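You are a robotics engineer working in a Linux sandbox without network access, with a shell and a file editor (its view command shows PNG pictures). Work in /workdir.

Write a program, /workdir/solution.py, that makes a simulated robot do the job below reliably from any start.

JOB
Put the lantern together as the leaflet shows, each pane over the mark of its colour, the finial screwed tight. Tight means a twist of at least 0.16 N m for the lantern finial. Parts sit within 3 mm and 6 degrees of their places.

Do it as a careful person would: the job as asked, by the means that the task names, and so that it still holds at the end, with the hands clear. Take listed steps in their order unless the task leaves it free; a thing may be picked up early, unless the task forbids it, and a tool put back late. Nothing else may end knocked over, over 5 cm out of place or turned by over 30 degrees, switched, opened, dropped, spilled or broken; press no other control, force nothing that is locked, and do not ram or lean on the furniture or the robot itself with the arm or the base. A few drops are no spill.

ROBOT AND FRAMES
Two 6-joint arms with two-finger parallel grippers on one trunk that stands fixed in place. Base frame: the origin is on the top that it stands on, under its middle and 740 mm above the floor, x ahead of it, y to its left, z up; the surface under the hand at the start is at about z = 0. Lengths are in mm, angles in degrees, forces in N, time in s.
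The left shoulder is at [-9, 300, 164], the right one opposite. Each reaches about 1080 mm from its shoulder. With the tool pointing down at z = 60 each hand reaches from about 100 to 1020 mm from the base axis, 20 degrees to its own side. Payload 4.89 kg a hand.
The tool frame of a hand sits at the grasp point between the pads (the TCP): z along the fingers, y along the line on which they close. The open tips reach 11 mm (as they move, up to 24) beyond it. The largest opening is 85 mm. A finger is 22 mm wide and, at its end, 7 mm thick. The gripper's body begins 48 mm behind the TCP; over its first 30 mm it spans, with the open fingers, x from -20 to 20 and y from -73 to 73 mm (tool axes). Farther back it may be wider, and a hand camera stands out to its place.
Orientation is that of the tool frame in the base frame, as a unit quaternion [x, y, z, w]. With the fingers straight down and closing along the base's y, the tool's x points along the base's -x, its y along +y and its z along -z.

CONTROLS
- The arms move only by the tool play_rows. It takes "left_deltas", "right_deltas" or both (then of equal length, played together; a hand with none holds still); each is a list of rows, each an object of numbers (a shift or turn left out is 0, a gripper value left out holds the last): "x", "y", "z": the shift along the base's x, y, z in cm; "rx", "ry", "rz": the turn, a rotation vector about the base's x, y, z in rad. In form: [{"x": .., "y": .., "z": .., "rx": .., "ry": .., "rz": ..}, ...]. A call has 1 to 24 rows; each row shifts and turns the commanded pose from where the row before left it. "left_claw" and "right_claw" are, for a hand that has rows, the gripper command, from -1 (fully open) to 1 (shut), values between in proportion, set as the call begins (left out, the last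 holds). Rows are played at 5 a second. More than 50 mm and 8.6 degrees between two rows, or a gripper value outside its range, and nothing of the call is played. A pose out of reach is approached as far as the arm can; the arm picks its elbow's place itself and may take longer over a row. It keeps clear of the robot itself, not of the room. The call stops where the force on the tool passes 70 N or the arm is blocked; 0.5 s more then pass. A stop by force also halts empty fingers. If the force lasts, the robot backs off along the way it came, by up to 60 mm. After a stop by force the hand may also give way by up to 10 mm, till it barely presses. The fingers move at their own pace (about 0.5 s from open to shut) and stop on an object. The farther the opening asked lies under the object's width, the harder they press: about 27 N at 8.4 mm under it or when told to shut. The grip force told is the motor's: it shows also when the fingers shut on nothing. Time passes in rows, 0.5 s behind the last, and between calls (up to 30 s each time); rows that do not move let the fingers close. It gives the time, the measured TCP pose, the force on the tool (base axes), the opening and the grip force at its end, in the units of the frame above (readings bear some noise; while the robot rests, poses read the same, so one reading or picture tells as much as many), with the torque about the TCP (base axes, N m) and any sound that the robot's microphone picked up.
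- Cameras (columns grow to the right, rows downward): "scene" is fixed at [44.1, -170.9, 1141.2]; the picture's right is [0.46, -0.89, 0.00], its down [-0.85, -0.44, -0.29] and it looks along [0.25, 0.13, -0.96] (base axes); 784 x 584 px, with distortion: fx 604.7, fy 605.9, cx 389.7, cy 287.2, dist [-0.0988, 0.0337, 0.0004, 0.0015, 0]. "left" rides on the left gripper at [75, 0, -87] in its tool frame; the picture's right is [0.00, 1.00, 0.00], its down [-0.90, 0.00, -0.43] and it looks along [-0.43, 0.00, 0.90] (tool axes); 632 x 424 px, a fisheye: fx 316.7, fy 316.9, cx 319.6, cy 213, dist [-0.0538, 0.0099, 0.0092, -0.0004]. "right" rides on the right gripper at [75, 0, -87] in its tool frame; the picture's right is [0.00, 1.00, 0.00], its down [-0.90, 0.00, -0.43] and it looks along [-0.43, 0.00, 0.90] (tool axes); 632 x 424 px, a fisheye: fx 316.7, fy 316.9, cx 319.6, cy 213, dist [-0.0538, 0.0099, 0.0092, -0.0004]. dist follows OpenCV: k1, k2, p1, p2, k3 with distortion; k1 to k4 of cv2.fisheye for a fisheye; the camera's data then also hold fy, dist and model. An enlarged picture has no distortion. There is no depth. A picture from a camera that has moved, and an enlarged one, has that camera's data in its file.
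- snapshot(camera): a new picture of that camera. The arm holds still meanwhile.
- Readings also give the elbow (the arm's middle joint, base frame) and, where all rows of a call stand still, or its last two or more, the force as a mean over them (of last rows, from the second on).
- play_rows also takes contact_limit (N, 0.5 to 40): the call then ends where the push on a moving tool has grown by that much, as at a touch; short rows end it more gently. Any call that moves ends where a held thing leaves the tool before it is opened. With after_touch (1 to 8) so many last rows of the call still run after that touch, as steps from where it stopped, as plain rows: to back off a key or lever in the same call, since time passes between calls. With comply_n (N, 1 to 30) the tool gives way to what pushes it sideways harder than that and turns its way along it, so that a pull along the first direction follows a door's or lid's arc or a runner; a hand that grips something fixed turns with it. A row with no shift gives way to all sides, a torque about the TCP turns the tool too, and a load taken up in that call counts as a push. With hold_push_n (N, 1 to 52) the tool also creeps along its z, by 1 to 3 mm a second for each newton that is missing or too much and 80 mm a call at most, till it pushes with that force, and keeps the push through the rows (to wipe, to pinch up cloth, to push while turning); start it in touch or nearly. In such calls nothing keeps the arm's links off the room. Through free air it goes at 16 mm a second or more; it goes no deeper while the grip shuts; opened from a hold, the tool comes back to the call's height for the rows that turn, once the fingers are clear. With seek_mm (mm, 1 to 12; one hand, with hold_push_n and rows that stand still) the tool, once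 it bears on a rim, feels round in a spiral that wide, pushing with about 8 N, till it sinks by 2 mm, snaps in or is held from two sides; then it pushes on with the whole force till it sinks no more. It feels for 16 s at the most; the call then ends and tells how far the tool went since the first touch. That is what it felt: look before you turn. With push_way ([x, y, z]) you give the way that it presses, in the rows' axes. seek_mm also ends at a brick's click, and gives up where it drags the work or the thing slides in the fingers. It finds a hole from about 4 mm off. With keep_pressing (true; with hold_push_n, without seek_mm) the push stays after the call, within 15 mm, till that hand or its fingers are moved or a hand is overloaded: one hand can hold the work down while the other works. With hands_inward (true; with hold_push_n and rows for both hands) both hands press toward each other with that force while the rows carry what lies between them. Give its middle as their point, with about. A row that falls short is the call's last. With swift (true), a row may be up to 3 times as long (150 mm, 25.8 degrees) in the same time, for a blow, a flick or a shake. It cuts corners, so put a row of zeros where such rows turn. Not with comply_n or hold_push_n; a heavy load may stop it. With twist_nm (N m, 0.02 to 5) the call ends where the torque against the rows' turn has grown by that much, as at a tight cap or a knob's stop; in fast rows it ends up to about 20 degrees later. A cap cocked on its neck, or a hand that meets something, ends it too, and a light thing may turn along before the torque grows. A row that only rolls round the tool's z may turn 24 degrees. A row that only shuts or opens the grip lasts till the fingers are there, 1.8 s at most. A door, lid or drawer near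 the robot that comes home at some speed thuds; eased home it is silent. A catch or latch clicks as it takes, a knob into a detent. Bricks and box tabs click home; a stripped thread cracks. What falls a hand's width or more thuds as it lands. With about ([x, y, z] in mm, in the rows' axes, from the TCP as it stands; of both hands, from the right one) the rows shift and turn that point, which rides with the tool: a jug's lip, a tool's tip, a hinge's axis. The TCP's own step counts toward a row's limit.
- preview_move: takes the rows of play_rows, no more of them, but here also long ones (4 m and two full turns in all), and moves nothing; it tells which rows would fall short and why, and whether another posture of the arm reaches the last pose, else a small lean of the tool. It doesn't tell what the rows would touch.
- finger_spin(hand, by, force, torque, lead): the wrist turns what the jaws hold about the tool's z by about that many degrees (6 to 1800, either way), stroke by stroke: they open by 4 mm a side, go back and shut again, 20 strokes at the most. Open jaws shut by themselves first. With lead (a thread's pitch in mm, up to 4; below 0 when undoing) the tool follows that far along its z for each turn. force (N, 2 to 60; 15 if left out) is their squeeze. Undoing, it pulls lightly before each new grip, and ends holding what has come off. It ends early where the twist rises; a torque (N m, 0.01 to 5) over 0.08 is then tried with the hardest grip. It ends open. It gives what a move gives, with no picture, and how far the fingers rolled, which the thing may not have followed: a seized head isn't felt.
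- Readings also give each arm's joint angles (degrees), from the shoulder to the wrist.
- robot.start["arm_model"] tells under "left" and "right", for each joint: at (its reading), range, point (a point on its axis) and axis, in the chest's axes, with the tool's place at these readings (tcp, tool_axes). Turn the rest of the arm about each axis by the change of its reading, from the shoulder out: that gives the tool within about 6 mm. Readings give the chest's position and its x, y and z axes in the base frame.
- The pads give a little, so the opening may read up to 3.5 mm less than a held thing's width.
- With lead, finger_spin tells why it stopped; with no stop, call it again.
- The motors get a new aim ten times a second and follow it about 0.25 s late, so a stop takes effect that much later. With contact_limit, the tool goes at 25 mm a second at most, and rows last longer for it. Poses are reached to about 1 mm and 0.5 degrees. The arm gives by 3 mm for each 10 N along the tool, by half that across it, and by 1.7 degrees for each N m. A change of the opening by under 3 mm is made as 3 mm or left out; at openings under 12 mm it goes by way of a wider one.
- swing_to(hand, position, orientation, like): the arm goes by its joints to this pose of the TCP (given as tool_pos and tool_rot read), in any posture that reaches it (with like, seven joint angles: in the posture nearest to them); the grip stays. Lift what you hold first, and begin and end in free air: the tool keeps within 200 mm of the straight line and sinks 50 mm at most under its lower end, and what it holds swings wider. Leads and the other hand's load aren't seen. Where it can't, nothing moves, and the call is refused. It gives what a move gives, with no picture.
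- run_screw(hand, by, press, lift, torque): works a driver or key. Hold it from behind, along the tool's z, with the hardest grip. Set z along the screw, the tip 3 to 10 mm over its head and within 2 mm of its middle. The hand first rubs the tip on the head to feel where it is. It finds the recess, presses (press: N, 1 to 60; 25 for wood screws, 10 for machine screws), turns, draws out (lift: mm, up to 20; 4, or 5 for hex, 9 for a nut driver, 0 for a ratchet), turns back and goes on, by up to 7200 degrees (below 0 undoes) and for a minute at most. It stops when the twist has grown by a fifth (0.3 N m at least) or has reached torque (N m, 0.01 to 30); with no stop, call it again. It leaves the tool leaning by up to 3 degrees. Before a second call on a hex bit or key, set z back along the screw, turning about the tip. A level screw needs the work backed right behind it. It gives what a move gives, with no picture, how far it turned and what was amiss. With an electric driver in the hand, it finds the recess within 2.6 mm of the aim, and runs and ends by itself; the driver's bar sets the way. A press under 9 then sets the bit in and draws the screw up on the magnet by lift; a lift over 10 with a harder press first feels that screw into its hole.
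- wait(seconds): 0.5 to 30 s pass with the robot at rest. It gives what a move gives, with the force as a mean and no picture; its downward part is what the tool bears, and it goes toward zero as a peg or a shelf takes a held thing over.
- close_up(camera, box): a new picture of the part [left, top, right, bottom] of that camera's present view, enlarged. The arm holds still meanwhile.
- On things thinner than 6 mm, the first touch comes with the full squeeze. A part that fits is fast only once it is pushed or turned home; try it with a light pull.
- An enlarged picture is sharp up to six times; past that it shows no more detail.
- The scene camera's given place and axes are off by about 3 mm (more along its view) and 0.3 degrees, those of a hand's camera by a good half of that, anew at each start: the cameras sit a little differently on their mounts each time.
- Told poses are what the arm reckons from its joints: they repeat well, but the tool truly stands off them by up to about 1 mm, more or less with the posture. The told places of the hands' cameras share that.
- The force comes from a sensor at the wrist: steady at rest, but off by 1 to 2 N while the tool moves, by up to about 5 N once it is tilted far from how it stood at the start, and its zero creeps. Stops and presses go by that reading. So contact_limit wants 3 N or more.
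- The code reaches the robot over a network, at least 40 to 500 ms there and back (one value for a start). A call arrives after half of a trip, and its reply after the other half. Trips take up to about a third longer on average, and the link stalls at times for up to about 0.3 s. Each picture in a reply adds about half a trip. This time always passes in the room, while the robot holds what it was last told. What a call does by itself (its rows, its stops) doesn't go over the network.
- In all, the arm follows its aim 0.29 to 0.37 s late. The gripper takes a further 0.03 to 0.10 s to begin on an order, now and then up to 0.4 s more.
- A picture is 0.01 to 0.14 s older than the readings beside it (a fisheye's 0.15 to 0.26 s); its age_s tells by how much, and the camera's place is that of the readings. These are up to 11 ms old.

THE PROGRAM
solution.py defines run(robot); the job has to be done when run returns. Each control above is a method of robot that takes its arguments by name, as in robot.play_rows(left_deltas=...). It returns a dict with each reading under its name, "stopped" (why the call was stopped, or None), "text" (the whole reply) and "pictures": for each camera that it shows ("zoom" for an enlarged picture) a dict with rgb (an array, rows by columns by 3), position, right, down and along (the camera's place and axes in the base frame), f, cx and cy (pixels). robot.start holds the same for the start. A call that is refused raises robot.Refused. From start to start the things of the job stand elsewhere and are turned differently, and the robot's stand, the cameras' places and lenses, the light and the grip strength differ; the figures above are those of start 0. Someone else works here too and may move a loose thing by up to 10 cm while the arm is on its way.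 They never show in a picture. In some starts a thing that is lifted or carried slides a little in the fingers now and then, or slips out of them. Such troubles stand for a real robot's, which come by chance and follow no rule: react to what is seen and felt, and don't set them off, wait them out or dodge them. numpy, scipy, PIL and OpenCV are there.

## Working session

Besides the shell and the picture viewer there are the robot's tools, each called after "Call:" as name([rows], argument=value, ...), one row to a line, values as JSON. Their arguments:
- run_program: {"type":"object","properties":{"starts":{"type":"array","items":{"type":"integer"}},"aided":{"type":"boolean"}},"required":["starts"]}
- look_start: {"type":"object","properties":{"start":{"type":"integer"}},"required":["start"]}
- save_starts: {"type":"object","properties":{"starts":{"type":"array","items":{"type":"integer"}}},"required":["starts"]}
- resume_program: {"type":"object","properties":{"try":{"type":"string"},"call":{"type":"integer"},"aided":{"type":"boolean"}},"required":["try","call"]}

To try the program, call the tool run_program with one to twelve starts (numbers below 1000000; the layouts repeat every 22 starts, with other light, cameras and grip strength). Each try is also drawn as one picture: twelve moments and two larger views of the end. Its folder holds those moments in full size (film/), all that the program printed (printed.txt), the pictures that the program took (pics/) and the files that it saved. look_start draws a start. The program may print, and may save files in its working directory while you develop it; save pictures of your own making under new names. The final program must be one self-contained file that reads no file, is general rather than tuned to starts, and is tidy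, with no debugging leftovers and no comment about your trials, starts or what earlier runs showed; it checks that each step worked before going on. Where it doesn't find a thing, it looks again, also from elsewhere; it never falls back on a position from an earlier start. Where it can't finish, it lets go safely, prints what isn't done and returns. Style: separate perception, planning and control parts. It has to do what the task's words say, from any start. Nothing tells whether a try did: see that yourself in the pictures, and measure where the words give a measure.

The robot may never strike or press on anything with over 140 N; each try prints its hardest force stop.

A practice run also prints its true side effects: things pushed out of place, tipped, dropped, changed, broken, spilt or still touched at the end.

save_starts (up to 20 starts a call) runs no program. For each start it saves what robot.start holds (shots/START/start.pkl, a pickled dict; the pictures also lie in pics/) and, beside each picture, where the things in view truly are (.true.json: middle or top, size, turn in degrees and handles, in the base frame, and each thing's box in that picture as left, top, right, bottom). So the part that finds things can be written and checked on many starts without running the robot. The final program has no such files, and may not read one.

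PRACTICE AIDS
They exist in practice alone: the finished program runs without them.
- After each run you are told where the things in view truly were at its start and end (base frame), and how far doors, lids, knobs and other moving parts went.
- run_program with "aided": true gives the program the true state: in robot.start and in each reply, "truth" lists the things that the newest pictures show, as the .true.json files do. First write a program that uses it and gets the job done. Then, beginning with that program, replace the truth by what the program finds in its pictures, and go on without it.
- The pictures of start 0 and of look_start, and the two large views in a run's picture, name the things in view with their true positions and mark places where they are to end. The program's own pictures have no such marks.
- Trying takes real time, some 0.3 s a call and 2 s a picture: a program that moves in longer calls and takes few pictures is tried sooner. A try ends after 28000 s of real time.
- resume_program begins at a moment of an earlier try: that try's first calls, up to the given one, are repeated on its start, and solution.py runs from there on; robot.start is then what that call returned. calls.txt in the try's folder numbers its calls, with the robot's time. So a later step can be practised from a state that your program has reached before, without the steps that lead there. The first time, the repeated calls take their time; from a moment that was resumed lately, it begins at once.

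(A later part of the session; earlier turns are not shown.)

```bash
cd /workdir && cat src/d_eyes.py src/e_arm.py src/f_room.py
```

```text
# ============================================================================ perception: finding and measuring

class Eyes:
    """The hand cameras, used from where the hands stand."""

    def __init__(self, robot, hands, room):
        self.robot, self.hands, self.room = robot, hands, room
        self.lenses = robot.start["pictures"]
        self.mounts = {side: inverse(hands.pose(side)) @ Camera(self.lenses[side]).pose for side in SIDES}
        self.corrections = {}    # from where a camera is told to be to where it is
        self.greys = {}

    def _view(self, side, picture):
        balls = [np.column_stack(arm.balls(self.hands.joints(name), hand_outline(self.hands.opening(name))))
                 for name, arm in self.room.arms.items()]
        return View(side, picture, Camera(picture).pose @ self.corrections.get(side, HERE), self.greys[side], np.vstack(balls))

    def wide(self, side):
        picture = self.robot.snapshot(camera=side)["pictures"][side]
        self.greys.setdefault(side, table_grey(picture))
        return self._view(side, picture)

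    def close(self, side, point, size):
        """An enlarged view that spans the size (mm) about a point."""
        camera = Camera(self.lenses[side], self.hands.pose(side) @ self.mounts[side])
        half = np.clip(size / 2 * camera.scale(point), 53, 200)
        centre = np.clip(camera.project(point), half, camera.size - 1 - half)
        box = [int(edge) for edge in (*(centre - half), *(centre + half))]
        return self._view(side, self.robot.close_up(camera=side, box=box)["pictures"]["zoom"])

    def screen(self, without=()):
        """What may stand in front of a thing."""
        screen, load = self.room.solids(without) + self.room.trunk, self.room.load
        return screen + load.thing.kind.solids.at(self.hands.pose(load.side) @ inverse(load.grip)) if load else screen

    def discover(self, views, kind, without=()):
        """A sure fit of a kind where no other thing is known, at one of the clearest hints in wide views; or None."""
        screen, radius = self.screen(without), PATCHES[kind][2]
        leads = [(clearness, view, point) for view in views for clearness, point in hints(view, kind, screen)]
        for _, view, point in sorted(leads, key=lambda lead: -lead[0])[:3]:
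            if kind is not LEAFLET:
                view = self.close(view.side, point, max(kind.size) + 2 * radius)
            fit = search(view, kind, shift(*point[:2]) @ kind.stances(), radius, screen)
            if fit.sure and screen.distance(kind.middle(fit.pose)) > 5:
                return fit
        return None

    def measure(self, side, thing, radius=12.0):
        """Fits a known thing anew, whichever way it has turned."""
        kind, (x, y, _), screen = thing.kind, thing.middle(), self.screen([thing])
        view = self.close(side, thing.middle(), 1.2 * max(kind.size) + 2 * radius)
        fit = refine(view, kind, thing.pose, shift(*thing.middle()), (3, 3, 0.3, 0, 0, 3), screen)
        if fit.support > 0.85:
            return replace(fit, paint=1.0)    # the edges alone tell that it has stayed, whatever glare hides its colours
        floor = thing.pose[2, 3] if thing.fitted else 0.0
        return search(view, kind, shift(x, y, floor) @ kind.stances(), radius, screen)

    def read_rack(self, view, rack):
        """Notes which pane stands in each slot that the view shows."""
        for slot in rack.pose @ RACK_SLOTS:
            pane = self.room.pane_in(slot)
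            fit = read_slot(view, slot, self.screen([pane]))
            if pane and fit.share > 0.5 and fit.paint < 0.1:
                self.room.things.remove(pane)
            elif fit.paint > 0.5:
                if pane is None:
                    self.room.things.append(pane := Thing(fit.kind, slot, rack))
                face_on, along = abs(unit(view.eye - pane.middle()) @ slot[:3, 1]), (inverse(slot) @ fit.pose)[0, 3]
                pane.votes[fit.kind] += fit.paint * np.clip(face_on, 0.03, 0.25) * view.scale(pane.middle())
                pane.kind = pane.votes.most_common(1)[0][0]
                if fit.sure and face_on > 0.12 and distance(slot @ shift(along), pane.pose) > 1.5:
                    pane.pose = slot @ shift(along)

    def in_hand(self):
        """Fits the held part, which may have slid down between the pads."""
        load = self.room.load
        kind, tool = load.thing.kind, self.hands.pose(load.side)
        pose, pinch = tool @ inverse(load.grip), tool @ shift(z=finger_reach(HANDLING[kind].width) - 10)
        view = self.close(load.side, kind.middle(pose), 1.6 * max(kind.size))
        fits = [refine(view, kind, shift(z=-slid) @ pose, pinch, (1.5, 0.7, 4, 0.7, 3, 1), Solids(), 2) for slid in (0, 3, 6, 9, 12)]
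        return max(fits, key=lambda fit: fit.support)

    def confirm(self, side, thing):
        """Fits a part where it should be in the lantern."""
        view = self.close(side, thing.middle(), 1.3 * max(thing.kind.size) + 10)
        return refine(view, thing.kind, thing.pose, shift(*thing.middle()), (1.5, 1.5, 2, 1.5, 1.5, 2), self.screen([thing]), 2.5)


# ============================================================================ planning: the arms

FINGERS_DOWN = np.diag([-1.0, 1.0, -1.0, 1.0])
FULL_OPENING = 85.0
HAND_CAMERA = (75.0, 0.0, -87.0)


def finger_reach(opening):
    """How far the finger tips reach beyond the TCP."""
    return np.sqrt(57.5 ** 2 - (opening / 2 - 5.5) ** 2) - 33.0


def hand_balls(opening):
    """Balls (x, y, z, radius) in the tool frame that fill the hand."""
    tip, pad = finger_reach(opening), opening / 2
    balls = [(0, 0, z, 42) for z in (-285, -242, -200, -160)]
    balls += [(0, 0, -122, 39), (83, 0, -101, 22), (55, 0, -118, 12), (-42, 0, -103, 27), (0, 0, -70, 24)]
    for side in (-1, 1):
        balls += [(x, side * (pad + 3.5), tip - 4, 4) for x in (-7, 7)]
        balls += [(x, side * (pad + 6), tip - z, 7) for x in (-4.5, 4.5) for z in (13, 24, 35)]
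        balls += [(0, side * (pad + 16), tip - 50, 16), (0, side * (pad / 2 + 35), -58, 16), (0, side * 55, -80, 17)]
    return np.array(balls, float)


def hand_outline(opening):
    """Balls that cover the whole hand in the pictures of its camera."""
    links = [(x, side * y, z, radius) for side in (-1, 1) for x, y, z, radius in (
        (6, opening / 2 + 12, finger_reach(opening) - 49, 17), (8, opening / 4 + 42, -64, 13),
        (8, opening / 4 + 12, -56, 17), (8, 20, -73, 20))]
    return np.vstack([hand_balls(opening), links])


class Arm:
    """Closed-form kinematics of one arm, elbow up, and the balls that fill its links."""

    UPPER, FORE, OFFSET, WRIST, TOOL = 425.0, 392.0, 134.0, 100.0, 242.0

    def __init__(self, model, chest):
        self.base = np.array(model["point"][0]) + chest
        self.side = np.sign(self.base[1])
        self.limits = np.delete(np.array(model["range"]), 2, axis=0)

    def _plane(self, first_joint):
        bearing = np.radians(-self.side * first_joint)
        ahead = np.stack([np.cos(bearing), np.sin(bearing), 0 * bearing], -1)
        return ahead, self.side * np.cross(ahead, UP)

    def joints(self, poses):
        """The joint angles for tool poses; NaN where a pose is out of reach."""
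        tool_x, tool_z = poses[..., :3, 0], poses[..., :3, 2]
        wrist = poses[..., :3, 3] - self.TOOL * tool_z - self.base
        with np.errstate(invalid="ignore"):
            out = np.sqrt(wrist[..., 0] ** 2 + wrist[..., 1] ** 2 - self.OFFSET ** 2)
            pan = -self.side * np.arctan2(wrist[..., 1], wrist[..., 0]) - np.arctan2(self.OFFSET, out)
            ahead, inward = self._plane(np.degrees(pan))
            link = unit(self.side * np.cross(inward, tool_z))
            link_out, link_up = (link * ahead).sum(-1), link[..., 2]
            r, z = out - self.WRIST * link_out, wrist[..., 2] - self.WRIST * link_up
            elbow = np.arccos((r * r + z * z - self.UPPER ** 2 - self.FORE ** 2) / (2 * self.UPPER * self.FORE))
            lift = np.arctan2(r, z) - np.arctan2(self.FORE * np.sin(elbow), self.UPPER + self.FORE * np.cos(elbow))
            pitch = lift + elbow + np.arctan2(link_up, link_out)
            swing = np.arccos(np.clip((tool_z * inward).sum(-1), -1.0, 1.0))
            roll = np.arctan2(self.side * (tool_x * np.cross(tool_z, link)).sum(-1), -(tool_x * link).sum(-1))
        middle = self.limits.mean(1)
        return wrap(np.degrees(np.stack([pan, lift, elbow, pitch, swing, roll], -1)) - middle) + middle

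    def _chain(self, joints):
        ahead, inward = self._plane(joints[..., 0])
        _, lift, elbow, pitch, swing, roll = np.moveaxis(np.radians(joints), -1, 0)[..., None]
        upper = self.UPPER * (np.sin(lift) * ahead + np.cos(lift) * UP)
        fore = self.FORE * (np.sin(lift + elbow) * ahead + np.cos(lift + elbow) * UP)
        link = np.cos(pitch - lift - elbow) * ahead + np.sin(pitch - lift - elbow) * UP
        tool_z = np.cos(swing) * inward + np.sin(swing) * self.side * np.cross(link, inward)
        tool_x = -np.cos(roll) * link + np.sin(roll) * self.side * np.cross(tool_z, link)
        poses = np.zeros(joints.shape[:-1] + (4, 4))
        poses[..., :3, :3] = np.stack([tool_x, np.cross(tool_z, tool_x), tool_z], -1)
        poses[..., :3, 3] = self.base + upper + fore + self.OFFSET * inward + self.WRIST * link + self.TOOL * tool_z
        poses[..., 3, 3] = 1.0
        return poses, np.stack([upper, fore, inward, link], -2)

    def poses(self, joints):
        return self._chain(joints)[0]

    def posture(self, pan, out, height):
        """Fingers down, that far out and high, with the first joint at pan and the last at zero."""
        joints = self.joints(shift(self.base[0] + out, self.base[1] - self.side * self.OFFSET, height) @ FINGERS_DOWN)
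        return np.r_[pan, joints[1:]]

    @staticmethod
    def strain(joints):
        """How near the elbow and the wrist are to the ends of their ranges."""
        return ((joints[..., [2, 4, 5]] - (84, 90, 0)) ** 2 / np.square((72, 68, 171))) ** 3 @ np.ones(3)

    # Shares of the upper arm and forearm, mm inward, mm along the wrist link, radius.
    LINK_BALLS = np.array(
        [(0, 0, w, 0, r) for w, r in ((0, 60), (45, 60), (90, 62), (134, 86), (158, 62))]
        + [(s, 0, 138, 0, 54) for s in np.linspace(0.15, 0.88, 7)]
        + [(1, 0, w, 0, 60) for w in (0, 50, 100, 155)]
        + [(1, s, 7, 0, 42) for s in np.linspace(0.15, 0.9, 7)]
        + [(1, 1, w, 0, 43) for w in (-10, 35, 80)]
        + [(1, 1, 134, a, 43) for a in (-15, 40)], float)

    def balls(self, joints, hand):
        """Centres and radii of the balls of the links, then of the given balls of the hand."""
        poses, vectors = self._chain(joints)
        centres = np.concatenate([self.base + self.LINK_BALLS[:, :4] @ vectors, carry(poses, hand[:, :3])], -2)
        return centres, np.r_[self.LINK_BALLS[:, 4], hand[:, 3]]


# ============================================================================ planning: ways through the room

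SIDES = ("left", "right")
WALL_X = 740.0
JOINT_MARGIN = 4.0
ALL_PANS = np.arange(-170.0, 171.0, 2.0)


def other(side):
    return SIDES[1 - SIDES.index(side)]


def gap_between(centres, radii, other_centres, other_radii):
    """The narrowest gap between two sets of balls."""
    squares = ((centres ** 2).sum(-1)[..., None] + (other_centres ** 2).sum(-1)[..., None, :]
               - 2 * centres @ np.swapaxes(other_centres, -1, -2))
    return (np.sqrt(np.maximum(squares, 0.0)) - radii[:, None] - other_radii).min((-1, -2))


@dataclass
class Load:
    side: str
    thing: Thing
    grip: np.ndarray


class Room:
    """Everything that the arms have to keep clear of, and ways that do so."""

    SHOULDER, UPPER_ARM, FOREARM = 5, 12, 23    # where these end among an arm's balls

    def __init__(self, start):
        chest = np.array(start["chest position"])
        self.arms = {side: Arm(start["arm_model"][side], chest) for side in SIDES}
        self.hands = dict.fromkeys(SIDES, hand_balls(FULL_OPENING))    # with what they carry
        self.things, self.load = [], None
        self.table = None    # the part of it that things were seen to stand on, once the tall ones are known
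        self.trunk = (Solids.cylinder(HERE, 50, (0, 90)) + Solids.box(HERE, (-120, 64), (-31, 31), (80, 112))
                      + Solids.cylinder(shift(-20, 0, 100) @ turn("y", -12.8), 26, (0, 690))
                      + Solids.box(HERE, (-210, -60), (-70, 70), (750, 1100)))
        for arm in self.arms.values():
            foot = shift(*arm.base[:2])
            self.trunk += Solids.cylinder(foot, 76, (0, 60)) + Solids.cylinder(foot, 61, (0, 232))

    def all_of(self, kind):
        return [thing for thing in self.things if thing.kind is kind]

    def loose(self, kind):
        return [thing for thing in self.all_of(kind) if not thing.fitted]

    def solids(self, without=()):
        return sum((thing.solids() for thing in self.things if thing not in without), Solids())

    def outline_table(self):
        feet = [thing.solids().rims()[:, :2] for thing in self.things] + [self.trunk.poses[self.trunk.rounds, :2, 3]]
        self.table = Delaunay(np.vstack(feet))

    def group(self, thing):
        """A thing with all that it carries or is carried by."""
        carrier = thing.carrier or thing
        return [member for member in self.things if carrier in (member, member.carrier)]

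    def relocate(self, thing, pose):
        change = pose @ inverse(thing.pose)
        for member in self.group(thing):
            member.pose = change @ member.pose

    def pane_in(self, slot):
        return next((thing for thing in self.things if thing.kind in PANES.values() and distance(thing.pose, slot) < 22), None)

    def take(self, side, thing, grip):
        self.things.remove(thing)
        self.load, thing.carrier = Load(side, thing, grip), None
        rims = carry(inverse(grip), thing.kind.solids.rims())
        self.hands[side] = np.vstack([hand_balls(HANDLING[thing.kind].width), np.pad(rims, ((0, 0), (0, 1)), constant_values=2)])

    def let_go(self, pose=None, carrier=None):
        """Notes that the hand is empty, and where its load is now if that is known."""
        load, self.load = self.load, None
        self.hands[load.side] = hand_balls(HANDLING[load.thing.kind].width + NARROW_LEEWAY)
        if pose is not None:
            load.thing.pose, load.thing.carrier = pose, carrier
            self.things.append(load.thing)

    def clearance(self, side, joints, hand=None, solids=None):
        """For each posture, the room to spare from things, the table and the robot's own body."""
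        arm = self.arms[side]
        usable = ((joints > arm.limits[:, 0] + JOINT_MARGIN) & (joints < arm.limits[:, 1] - JOINT_MARGIN)).all(-1)
        usable &= (joints[..., 2] > 12) & (joints[..., 2] < 156) & (np.abs(joints[..., 4] - 90) < 68)
        spare = np.full(usable.shape, -np.inf)
        if not usable.any():
            return spare
        centres, radii = arm.balls(joints[usable], self.hands[side] if hand is None else hand)
        margins = np.full(len(radii), 1.5)
        margins[:self.FOREARM] = 8
        margins[:self.SHOULDER] = 0
        gaps = (solids or self.solids()).distance(centres) - margins
        gaps = np.minimum(gaps, np.minimum(WALL_X - centres[..., 0], centres[..., 2] + np.where(radii > 10, -4, 30)))
        far = slice(self.SHOULDER, None)
        gaps[:, far] = np.minimum(gaps[:, far], self.trunk.distance(centres[:, far]) - 11)
        own = gap_between(centres[:, :self.UPPER_ARM], radii[:self.UPPER_ARM], centres[:, self.FOREARM:], radii[self.FOREARM:])
        spare[usable] = np.minimum((gaps - radii).min(1), own - 28)
        return spare

    def from_other(self, side, joints, other_joints):
        """For each posture, the room to spare from the other arm in the given posture."""
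        return gap_between(*self.arms[side].balls(joints, self.hands[side]),
                           *self.arms[other(side)].balls(other_joints, self.hands[other(side)])) - 25

    def shoulder_gaps(self, side, pans, solids):
        """For each angle of the first joint, the room between the shoulder and the solids."""
        centres, radii = self.arms[side].balls(np.outer(pans, np.eye(6)[0]), self.hands[side])
        return (solids.distance(centres[:, :self.SHOULDER]) - radii[:self.SHOULDER]).min(1)

    def pans(self, side, now):
        """The range that the first joint can turn through before the shoulder meets a thing."""
        if self.table is None:
            return now, now
        gaps = self.shoulder_gaps(side, np.r_[now, ALL_PANS], self.solids())
        blocked = ALL_PANS[gaps[1:] < min(gaps[0], 0.0)]
        return blocked[blocked < now].max(initial=-160.0) + 2, blocked[blocked > now].min(initial=160.0) - 2

    def _swing(self, side, start, goal):
        """The postures along a move by the joints, at most one row apart."""
        poses = self.arms[side].poses(np.linspace(start, goal, 21))
        rows = np.maximum(distance(poses[:-1], poses[1:]) / 40, angle_between(poses[:-1], poses[1:]) / 7.4) + 1e-6
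        along = np.r_[0.0, np.cumsum(rows)]
        share = np.interp(np.linspace(0, along[-1], int(np.ceil(along[-1])) + 1), along, np.linspace(0, 1, 21))
        return start + share[:, None] * (goal - start)

    def _detours(self, side, start, goal):
        """Lists of postures to pass between two others, the short ways first."""
        arm = self.arms[side]
        ends = arm.poses(np.array([start, goal]))
        yield []
        for height in ends[:, 2, 3].max() + np.array([0, 40, 90, 160, 250]):
            raised = ends.copy()
            raised[:, 2, 3] = height
            yield list(arm.joints(raised))
        for height, out in itertools.product((330, 450, 580), (400, 280, 560)):
            raised = ends.copy()
            raised[:, 2, 3] = np.maximum(np.minimum(raised[:, 2, 3] + 100, height), raised[:, 2, 3])
            first, last = arm.joints(raised)
            drawn_in = arm.posture(0, out, height)
            yield [first] + [np.r_[end[0], drawn_in[1:5], end[5]] for end in (first, last)] + [last]
            yield [np.r_[end[0], drawn_in[1:5], end[5]] for end in (start, goal)]

    def route(self, side, start, goal, other_joints):
        """Postures that lead from start to goal clear of everything, or None."""
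        def spare(joints):
            return np.minimum(self.clearance(side, joints, solids=solids), self.from_other(side, joints, other_joints))

        solids = self.solids()
        at_start, at_goal = spare(np.array([start, goal]))
        if not at_goal > min(at_start - 2, 0):
            return None
        fallback = None
        for vias in self._detours(side, start, goal):
            corners = [start, *vias, goal]
            if np.isnan(corners).any():
                continue
            way = np.concatenate([self._swing(side, a, b)[1:] for a, b in zip(corners, corners[1:])
                                  if np.abs(a - b).max() > 0.2] or [goal[None]])
            fine = np.stack([(np.vstack([start, way[:-1]]) + way) / 2, way], 1).reshape(-1, 6)
            count = np.arange(len(fine))
            room = spare(fine)
            if (room > np.minimum(20, np.minimum(at_start + 3 * count, at_goal + 3 * count[::-1]) - 2)).all():
                return way
            merit = np.minimum(room, 20).mean()
            if room.min() > min(at_start, at_goal, 2) - 2 and (fallback is None or merit > fallback[0] + 1):
                fallback = merit, way
        return fallback and fallback[1]
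```

```bash
cd /workdir && cat src/g_plan.py src/h_control.py
```

```text
# ============================================================================ planning: grips and moves

GRIP_TILTS = (0, 15, 30, 40, 45, 50, 60, 75, 90, 105, 120, 135, 180)    # of the hand against the part's axis
STEEPEST = 50.0    # the most that a hand leans over the table
WIDE_LEEWAY, NARROW_LEEWAY = 20.0, 9.0    # how much wider than a part the fingers open to take it, and to let go


def grips(kind):
    """The ways to hold a part, as poses of the tool in the part's frame."""
    handling, (width, height) = HANDLING[kind], kind.size
    for tilt in GRIP_TILTS:
        pinch = height - handling.pinch if tilt > 120 and 180 in kind.pitches else handling.pinch
        over_table = {0: pinch, 90: width / 2, 180: height - pinch}
        depths = [(over_table[pitch] - 2 - 11 * np.sin(slant)) / np.cos(slant) for pitch in kind.pitches
                  if (slant := np.radians(abs(pitch - tilt))) < np.radians(STEEPEST + 1)]
        for flip in (0, 180) if depths else ():
            yield (shift(z=pinch) @ turn("y", -tilt) @ FINGERS_DOWN @ turn("z", flip)
                   @ shift(z=min(*depths, 10.0) - finger_reach(handling.width)))


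@dataclass(eq=False)
class Place:
    """Where a thing may rest, in any of several poses."""
    poses: np.ndarray
    carrier: Thing = None
    cost: float = 0.0

    @property
    def final(self):
        return self.carrier is not None and self.carrier.kind is FRAME


@dataclass(eq=False)
class Hold:
    """How a hand holds a thing at a place, and the straight way out from there."""
    side: str
    grip: np.ndarray
    place: Place
    pose: np.ndarray
    lift: np.ndarray
    postures: np.ndarray
    cost: float


class Planner:
    """Plans for the room and the arms as they are at one moment."""

    def __init__(self, room, postures):
        self.room, self.postures = room, postures
        self.pans = {side: room.pans(side, postures[side][0]) for side in SIDES}
        self.parkings = functools.cache(self._parkings)

    def _parkings(self, side):
        """Postures in which an arm can wait: the present one, then others from its own side inward."""
        now, (low, high) = self.postures[side], self.pans[side]
        low, high = min(max(low, -75), high), max(min(high, 75), low)
        options = np.array([self.room.arms[side].posture(pan, out, height)
                            for pan in np.linspace(low, high, int((high - low) / 15) + 2)
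                            for out, height in ((380, 380), (270, 520), (460, 640), (180, 640))])
        options[:, 5] = np.clip(now[5], -90, 90)
        return [now, *options[self.room.clearance(side, options) > 0]]

    def homes(self, side):
        """Postures to withdraw to, the best first."""
        return sorted(self.parkings(side)[1:], key=lambda parking: np.abs(parking - (-20, -15, 98, 0, 0, 0))[:3].sum())

    def other_can_yield(self, side, postures):
        return any(self.room.from_other(side, postures, parking).min() > 0 for parking in self.parkings(other(side)))

    def journey(self, side, goal, onward=()):
        """A way for the other arm to step aside, and one to the goal, from which the onward postures are free."""
        here, (there, *parkings) = self.postures[side], self.parkings(other(side))
        needed, passed = np.vstack([goal, *onward]), np.linspace(here, goal, 12)

        def merit(parking):
            spare = [min(self.room.from_other(side, postures, parking).min(), 150) for postures in (needed, passed)]
            return sum(spare) - 0.2 * np.abs(parking - there).max()

        for parking in [there, *sorted(parkings, key=merit, reverse=True)[:10]]:
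            if self.room.from_other(side, needed, parking).min() > 0:
                way = self.room.route(side, here, goal, parking)
                if way is not None:
                    aside = way[:0] if parking is there else self.room.route(other(side), there, parking, here)
                    if aside is not None:
                        return aside, way
        return None

    def _reachable(self, side, postures, hand=None, solids=None):
        low, high = self.pans[side]
        within = (postures[..., :1] >= low) & (postures[..., :1] <= high)
        return self.room.clearance(side, np.where(within, postures, np.nan), hand, solids)

    def viewpoints(self, side, point, away):
        """Postures that show the point to a hand from that far away, each unlike the ones before."""
        load = self.room.load
        back = shift(-100 if load and load.side == side and load.thing.kind is ROOF else 0, 0, -away)
        for slant in (0, 30, 55):
            tools = np.array([shift(*point) @ turn("z", yaw) @ turn("y", slant) @ FINGERS_DOWN @ turn("z", roll) @ back
                              for yaw in range(0, 360, 30) for roll in ((0, 90, 180, 270) if slant else (0,))])
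            postures = self.room.arms[side].joints(tools)
            usable = [k for k in np.flatnonzero(self._reachable(side, postures) > 0) if self.other_can_yield(side, postures[[k]])]
            chosen = sorted(usable, key=lambda k: np.abs(postures[k] - self.postures[side]).max())[:1]
            while len(chosen) < min(3, len(usable)):
                chosen.append(max(usable, key=lambda k: angle_between(tools[chosen], tools[k]).min()))
            yield from postures[chosen]

    def hold(self, thing, place, side, grip):
        """The best way for a hand to have the thing at a place with that grip, or None."""
        handling, arm = HANDLING[thing.kind], self.room.arms[side]
        poses, tools = place.poses, place.poses @ grip
        slant = 180 - lean(tools[0])
        if slant > (handling.tilt if place.final else STEEPEST) + 4:
            return None
        solids, body = self.room.solids(without=[thing]), thing.kind.solids.at(poses[0])
        around = self.room.solids(without=[thing, *self.room.all_of(LEAFLET)])
        top = (around if place.final else around + body).top(poses[0, :3, 3], 110)
        lifts = np.tile(max(70.0, top + 22 - body.rims()[:, 2].min()) * UP, (len(poses), 1))
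        if slant > 5 and not place.final:
            lifts = np.vstack([lifts, tools[:, :3, 2] * lifts[:, 2:] / tools[:, 2:3, 2]])
            poses, tools = np.vstack([poses, poses]), np.vstack([tools, tools])
        lines = twist(np.pad(np.linspace(0 * lifts, lifts, 4).reshape(-1, 3), ((0, 0), (0, 3)))).reshape(4, -1, 4, 4) @ tools
        postures = arm.joints(lines)
        hand = hand_balls(handling.width + (NARROW_LEEWAY if place.final else WIDE_LEEWAY))
        spare = self._reachable(side, postures, hand, solids).min(0)
        holds = []
        for k in np.flatnonzero((spare > 0) & (np.ptp(postures[..., 5], axis=0) < 90)):
            hidden = not place.final and solids.hide(thing.kind.middle(poses[k])[None], carry(lines[-1, k], [HAND_CAMERA]))[0]
            across = max(0.0, -arm.side * tools[k, 1, 3])
            cost = (0.6 * slant + across / 30 + np.hypot(*lifts[k, :2]) / 40 + 15 * hidden - min(spare[k], 15)
                    + 15 * arm.strain(postures[:, k]).max() + np.abs(postures[-1, k] - self.postures[side]).max() / 60)
            holds.append(Hold(side, grip, place, poses[k], shift(*lifts[k]), postures[:, k], cost))
        holds.sort(key=lambda hold: hold.cost)
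        return next((hold for hold in holds if self.other_can_yield(side, hold.postures)), None)

    def frame_drag(self):
        """If the frame stands where a shoulder has to pass: a hold in its socket, and the shortest drag that clears it."""
        frame = self.room.all_of(FRAME)[0]
        others = self.room.solids(without=[frame]) + self.room.trunk

        def shoulder_gap(drag):
            return min(self.room.shoulder_gaps(side, ALL_PANS, frame.solids().at(drag)).min() for side in SIDES)

        if shoulder_gap(HERE) > 0:
            return None
        grip = shift(z=HANDLING[FRAME].pinch) @ FINGERS_DOWN @ shift(z=-finger_reach(0))
        place = Place(np.array([frame.pose @ turn("z", 45 * k) for k in range(8)]))
        holds = sorted(filter(None, (self.hold(frame, place, side, grip) for side in SIDES)), key=lambda hold: hold.cost)
        for length, bearing in itertools.product(range(10, 40, 5), np.radians(range(0, 360, 10))):
            drag = shift(length * np.cos(bearing), length * np.sin(bearing))
            if shoulder_gap(drag) > 6 and others.distance(frame.solids().at(drag).rims()).min() > 12:
                for hold in holds:
                    if self.hold(frame, Place((drag @ hold.pose)[None]), hold.side, grip):
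                        return hold, drag
        return None

    def seats(self, kind):
        """The free places for a part in the lantern."""
        handling, frame = HANDLING[kind], self.room.all_of(FRAME)[0]
        base = self.room.all_of(handling.base)[0].pose @ shift(z=handling.seat)
        if kind not in PANES.values():
            return [Place(kind.alike(base), frame)]
        grooves = [base @ turn("z", 45 * k) @ shift(GROOVE_APOTHEM) @ turn("z", 90)
                   for k, colour in enumerate(MARK_COLOURS) if PANES[colour] is kind]
        return [Place(kind.alike(groove), frame) for groove in grooves if not self.room.pane_in(groove)]

    def stopovers(self, thing):
        """Places where a part can be set down, to be taken anew in another way or by the other hand."""
        kind, solids = thing.kind, self.room.solids(without=[thing])
        if kind in PANES.values():
            return [Place(kind.alike(slot), rack) for rack in self.room.all_of(RACK)
                    for slot in rack.pose @ RACK_SLOTS if not self.room.pane_in(slot)]
        points = spread(np.arange(150, 700, 20), np.arange(-700, 700, 20), [15])
        points = points[(self.room.table.find_simplex(points[:, :2]) >= 0)]
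        elbow_room = np.minimum((solids + self.room.trunk).distance(points) - kind.size[0] / 2, 100)
        from_bases = np.array([np.linalg.norm(points[:, :2] - arm.base[:2], axis=1) for arm in self.room.arms.values()])
        costs = (100 - elbow_room) / 4 + np.abs(from_bases - 480).min(0) / 20 + np.linalg.norm(points - thing.middle(), axis=1) / 60
        costs[elbow_room < 25] = np.inf
        places = []
        for _ in range(8):
            best = costs.argmin()
            if np.isfinite(costs[best]):
                spot = shift(*points[best, :2])
                places.append(Place(kind.alike(spot), cost=costs[best]))
                places += [Place((spot @ turn("z", yaw) @ kind.resting(90))[None], cost=costs[best])
                           for yaw in range(0, 360, 30) if 90 in kind.pitches]
                costs[np.linalg.norm(points - points[best], axis=1) < 90] = np.inf
        return places

    def _mover(self, thing):
        """A function that gives the cheapest single move of the thing from a place to one of some others."""
        options = list(grips(thing.kind))
        hold = functools.cache(lambda place, side, k: self.hold(thing, place, side, options[k]))

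        def cheapest(origin, targets):
            moves = [(source.cost + target.cost + place.cost, source)
                     for side in SIDES for k in range(len(options)) for place in targets
                     if (target := hold(place, side, k)) and (source := hold(origin, side, k))]
            return min(moves, key=lambda move: move[0], default=None)
        return cheapest

    def _stages(self, thing, cheapest):
        """The seats, then the places one move away from those, and so on."""
        stage, rest = self.seats(thing.kind), None
        while stage:
            yield stage
            rest = self.stopovers(thing) if rest is None else rest
            moves = {place: move for place in rest if (move := cheapest(place, stage))}
            for place, move in moves.items():
                place.cost += move[0]
            rest = [place for place in rest if place not in moves]
            stage = sorted(moves, key=lambda place: place.cost)

    def first_move(self, things):
        """The first of the fewest moves that fit one of the things: that thing and the hold to take it with; or None."""
        movers = [self._mover(thing) for thing in things]
        origins = [Place(thing.kind.alike(thing.pose)) for thing in things]
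        for stages in itertools.zip_longest(*map(self._stages, things, movers), fillvalue=[]):
            moves = [(move[0], thing, move[1]) for thing, cheapest, origin, stage in zip(things, movers, origins, stages)
                     if (move := cheapest(origin, stage))]
            if moves:
                return min(moves, key=lambda move: move[0])[1:]
        return None

    def next_hold(self, onward=True):
        """Where best to bring the thing in the hand: on towards its seat, or just down; or None."""
        load = self.room.load
        stages = self._stages(load.thing, self._mover(load.thing)) if onward else [self.stopovers(load.thing)]
        for stage in stages:
            holds = [hold for place in stage if (hold := self.hold(load.thing, place, load.side, load.grip))]
            if holds:
                return min(holds, key=lambda hold: hold.cost + hold.place.cost)
        return None


# ============================================================================ control

REAR_PAN = 45.0    # from there on the shoulder is behind its own base, where nothing stands
FOLDED = (-45, 65, 20, 90, 0)    # the other joints, with the hand high over the base


class Setback(Exception):
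    """A step that did not go as planned and is worth another attempt."""


class Stuck(Exception):
    """A step that cannot be carried out as things stand."""


class Hands:
    """The robot's controls, in poses instead of rows."""

    def __init__(self, robot):
        self.robot = robot
        self.reading = robot.start

    def pose(self, side):
        pose = shift(*self.reading[f"{side}_tool_pos"])
        pose[:3, :3] = Rotation.from_quat(self.reading[f"{side}_tool_rot"]).as_matrix()
        return pose

    def joints(self, side):
        return np.delete(np.array(self.reading[f"{side}_joint angles"], float), 2)

    def opening(self, side):
        return float(self.reading[f"{side}_width"])

    def _play(self, side, rows, opening=None, **options):
        if opening is not None:
            options[f"{side}_claw"] = float(np.clip(1 - opening / 42.5, -1, 1))
        self.reading = self.robot.play_rows(**{f"{side}_deltas": rows}, **options)
        return self.reading["stopped"]

    def follow(self, side, poses, opening=None, **options):
        """Takes the tool through the poses and tells why it was stopped, if it was."""
        for batch in np.array_split(poses, (len(poses) + 19) // 20):
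            now = self.pose(side)
            batch = np.concatenate([now[None], blend(now, batch[0], 48.0, 8.4), batch[1:]])
            shifts = np.diff(batch[:, :3, 3], axis=0) / 10
            turns = Rotation.from_matrix(batch[1:, :3, :3] @ np.swapaxes(batch[:-1, :3, :3], 1, 2)).as_rotvec()
            rows = [dict(zip(("x", "y", "z", "rx", "ry", "rz"), map(float, row))) for row in np.hstack([shifts, turns])]
            if stopped := self._play(side, (rows + [{}, {}])[:24], opening, **options):
                return stopped
        return None

    def move(self, side, goal, step=20.0, **options):
        return self.follow(side, blend(self.pose(side), goal, step), **options)

    def swing(self, side, pose, joints):
        """Goes to a pose by the joints, into the posture nearest to the given one."""
        self.reading = self.robot.swing_to(hand=side, position=pose[:3, 3].tolist(), like=np.insert(joints, 2, 0.0).tolist(),
                                           orientation=Rotation.from_matrix(pose[:3, :3]).as_quat().tolist())
        return self.reading["stopped"]

    def grip(self, side, opening):
        self._play(side, [{}] * 4, opening)
        return self.opening(side)

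    def spin(self, side, degrees, torque):
        """Screws what is between the fingers in, or out; tells whether the torque was reached."""
        self.reading = self.robot.finger_spin(hand=side, by=degrees, force=15, torque=torque,
                                              lead=float(np.sign(degrees)) * THREAD_PITCH)
        return "torque asked" in (self.reading["stopped"] or "")


class Mover:
    """Moves the arms along planned ways, and notices when a held part is lost."""

    def __init__(self, hands, room):
        self.hands, self.room = hands, room
        self.last_load_at = None

    def planner(self):
        return Planner(self.room, {side: self.hands.joints(side) for side in SIDES})

    def check(self, stopped):
        load = self.room.load
        if load and self.hands.opening(load.side) < max(1.0, HANDLING[load.thing.kind].width - 8):
            self.room.let_go()
            self.last_load_at = self.hands.pose(load.side)[:3, 3]
            raise Setback("it slipped out of the fingers")
        if stopped:
            raise Setback(stopped)

    def try_to_go(self, side, goal, onward=(), opening=None):
        """Brings an arm into a posture, if there is a way, with the other arm clear of the onward ones too."""
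        if opening is not None:
            self.room.hands[side] = hand_balls(opening)
        journey = self.planner().journey(side, goal, onward)
        if journey is None:
            return False
        aside, way = journey
        if len(aside):
            self.check(self.hands.follow(other(side), self.room.arms[other(side)].poses(aside)))
        self.check(self.hands.follow(side, self.room.arms[side].poses(way), opening))
        return True

    def rise(self, side):
        """Lifts a hand over everything; an arm that is bent over backwards comes up and to the front."""
        arm, now, pose = self.room.arms[side], self.hands.joints(side), self.hands.pose(side)
        if np.abs(arm.joints(pose) - now).max() < 10:
            self.try_to_go(side, arm.joints(shift(z=max(0, 370 - pose[2, 3])) @ pose))
            return
        pan = min(now[0], REAR_PAN)
        for joints in np.array([(now[0], *FOLDED), (pan, *FOLDED), arm.posture(pan, 250, 520)]):
            self.check(self.hands.swing(side, arm.poses(joints), joints))

    def go(self, hold, opening=None):
        """Brings a hand to the upper end of a hold's straight way."""
        for _ in range(2):
            if self.try_to_go(hold.side, hold.postures[-1], hold.postures, opening):
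                return
            self.withdraw()
        raise Setback("there is no free way")

    def withdraw(self):
        for side in sorted(SIDES, key=lambda side: -self.hands.joints(side)[0]):
            any(self.try_to_go(side, home) for home in self.planner().homes(side)[:4])

    def slide(self, side, goal, step=15.0):
        self.check(self.hands.move(side, goal, step))

    def feel(self, side, goal, step=3.0):
        """Moves gently towards the goal and tells whether something was touched on the way."""
        stopped = self.hands.move(side, goal, step, contact_limit=5)
        touched = "as much as was asked" in (stopped or "")
        self.check(None if touched else stopped)
        return touched

    def sink(self, side, goal):
        """Lowers a held part until it rests, giving way where it rubs; tells how far above the goal the tool is."""
        aim, height = shift(z=-3) @ goal, np.inf
        while True:
            touched, before = self.feel(side, aim, 1.1), height
            now = self.hands.pose(side)
            height = now[2, 3] - goal[2, 3]
            if not touched or height < 1.5 or height > before - 1.5:
                return height
            aim = shift(z=-3 - height) @ now

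    def hop(self, side, goal):
        """Lifts a part off a rim and brings it over the goal, just as high."""
        raised = shift(z=3) @ self.hands.pose(side)
        self.slide(side, raised)
        self.feel(side, shift(z=raised[2, 3] - goal[2, 3]) @ goal, 1.0)

    @contextlib.contextmanager
    def reaching(self, side, above):
        """Begins at a pose and goes straight back to it, whatever happens below."""
        self.slide(side, above)
        try:
            yield
        finally:
            self.slide(side, above)
```

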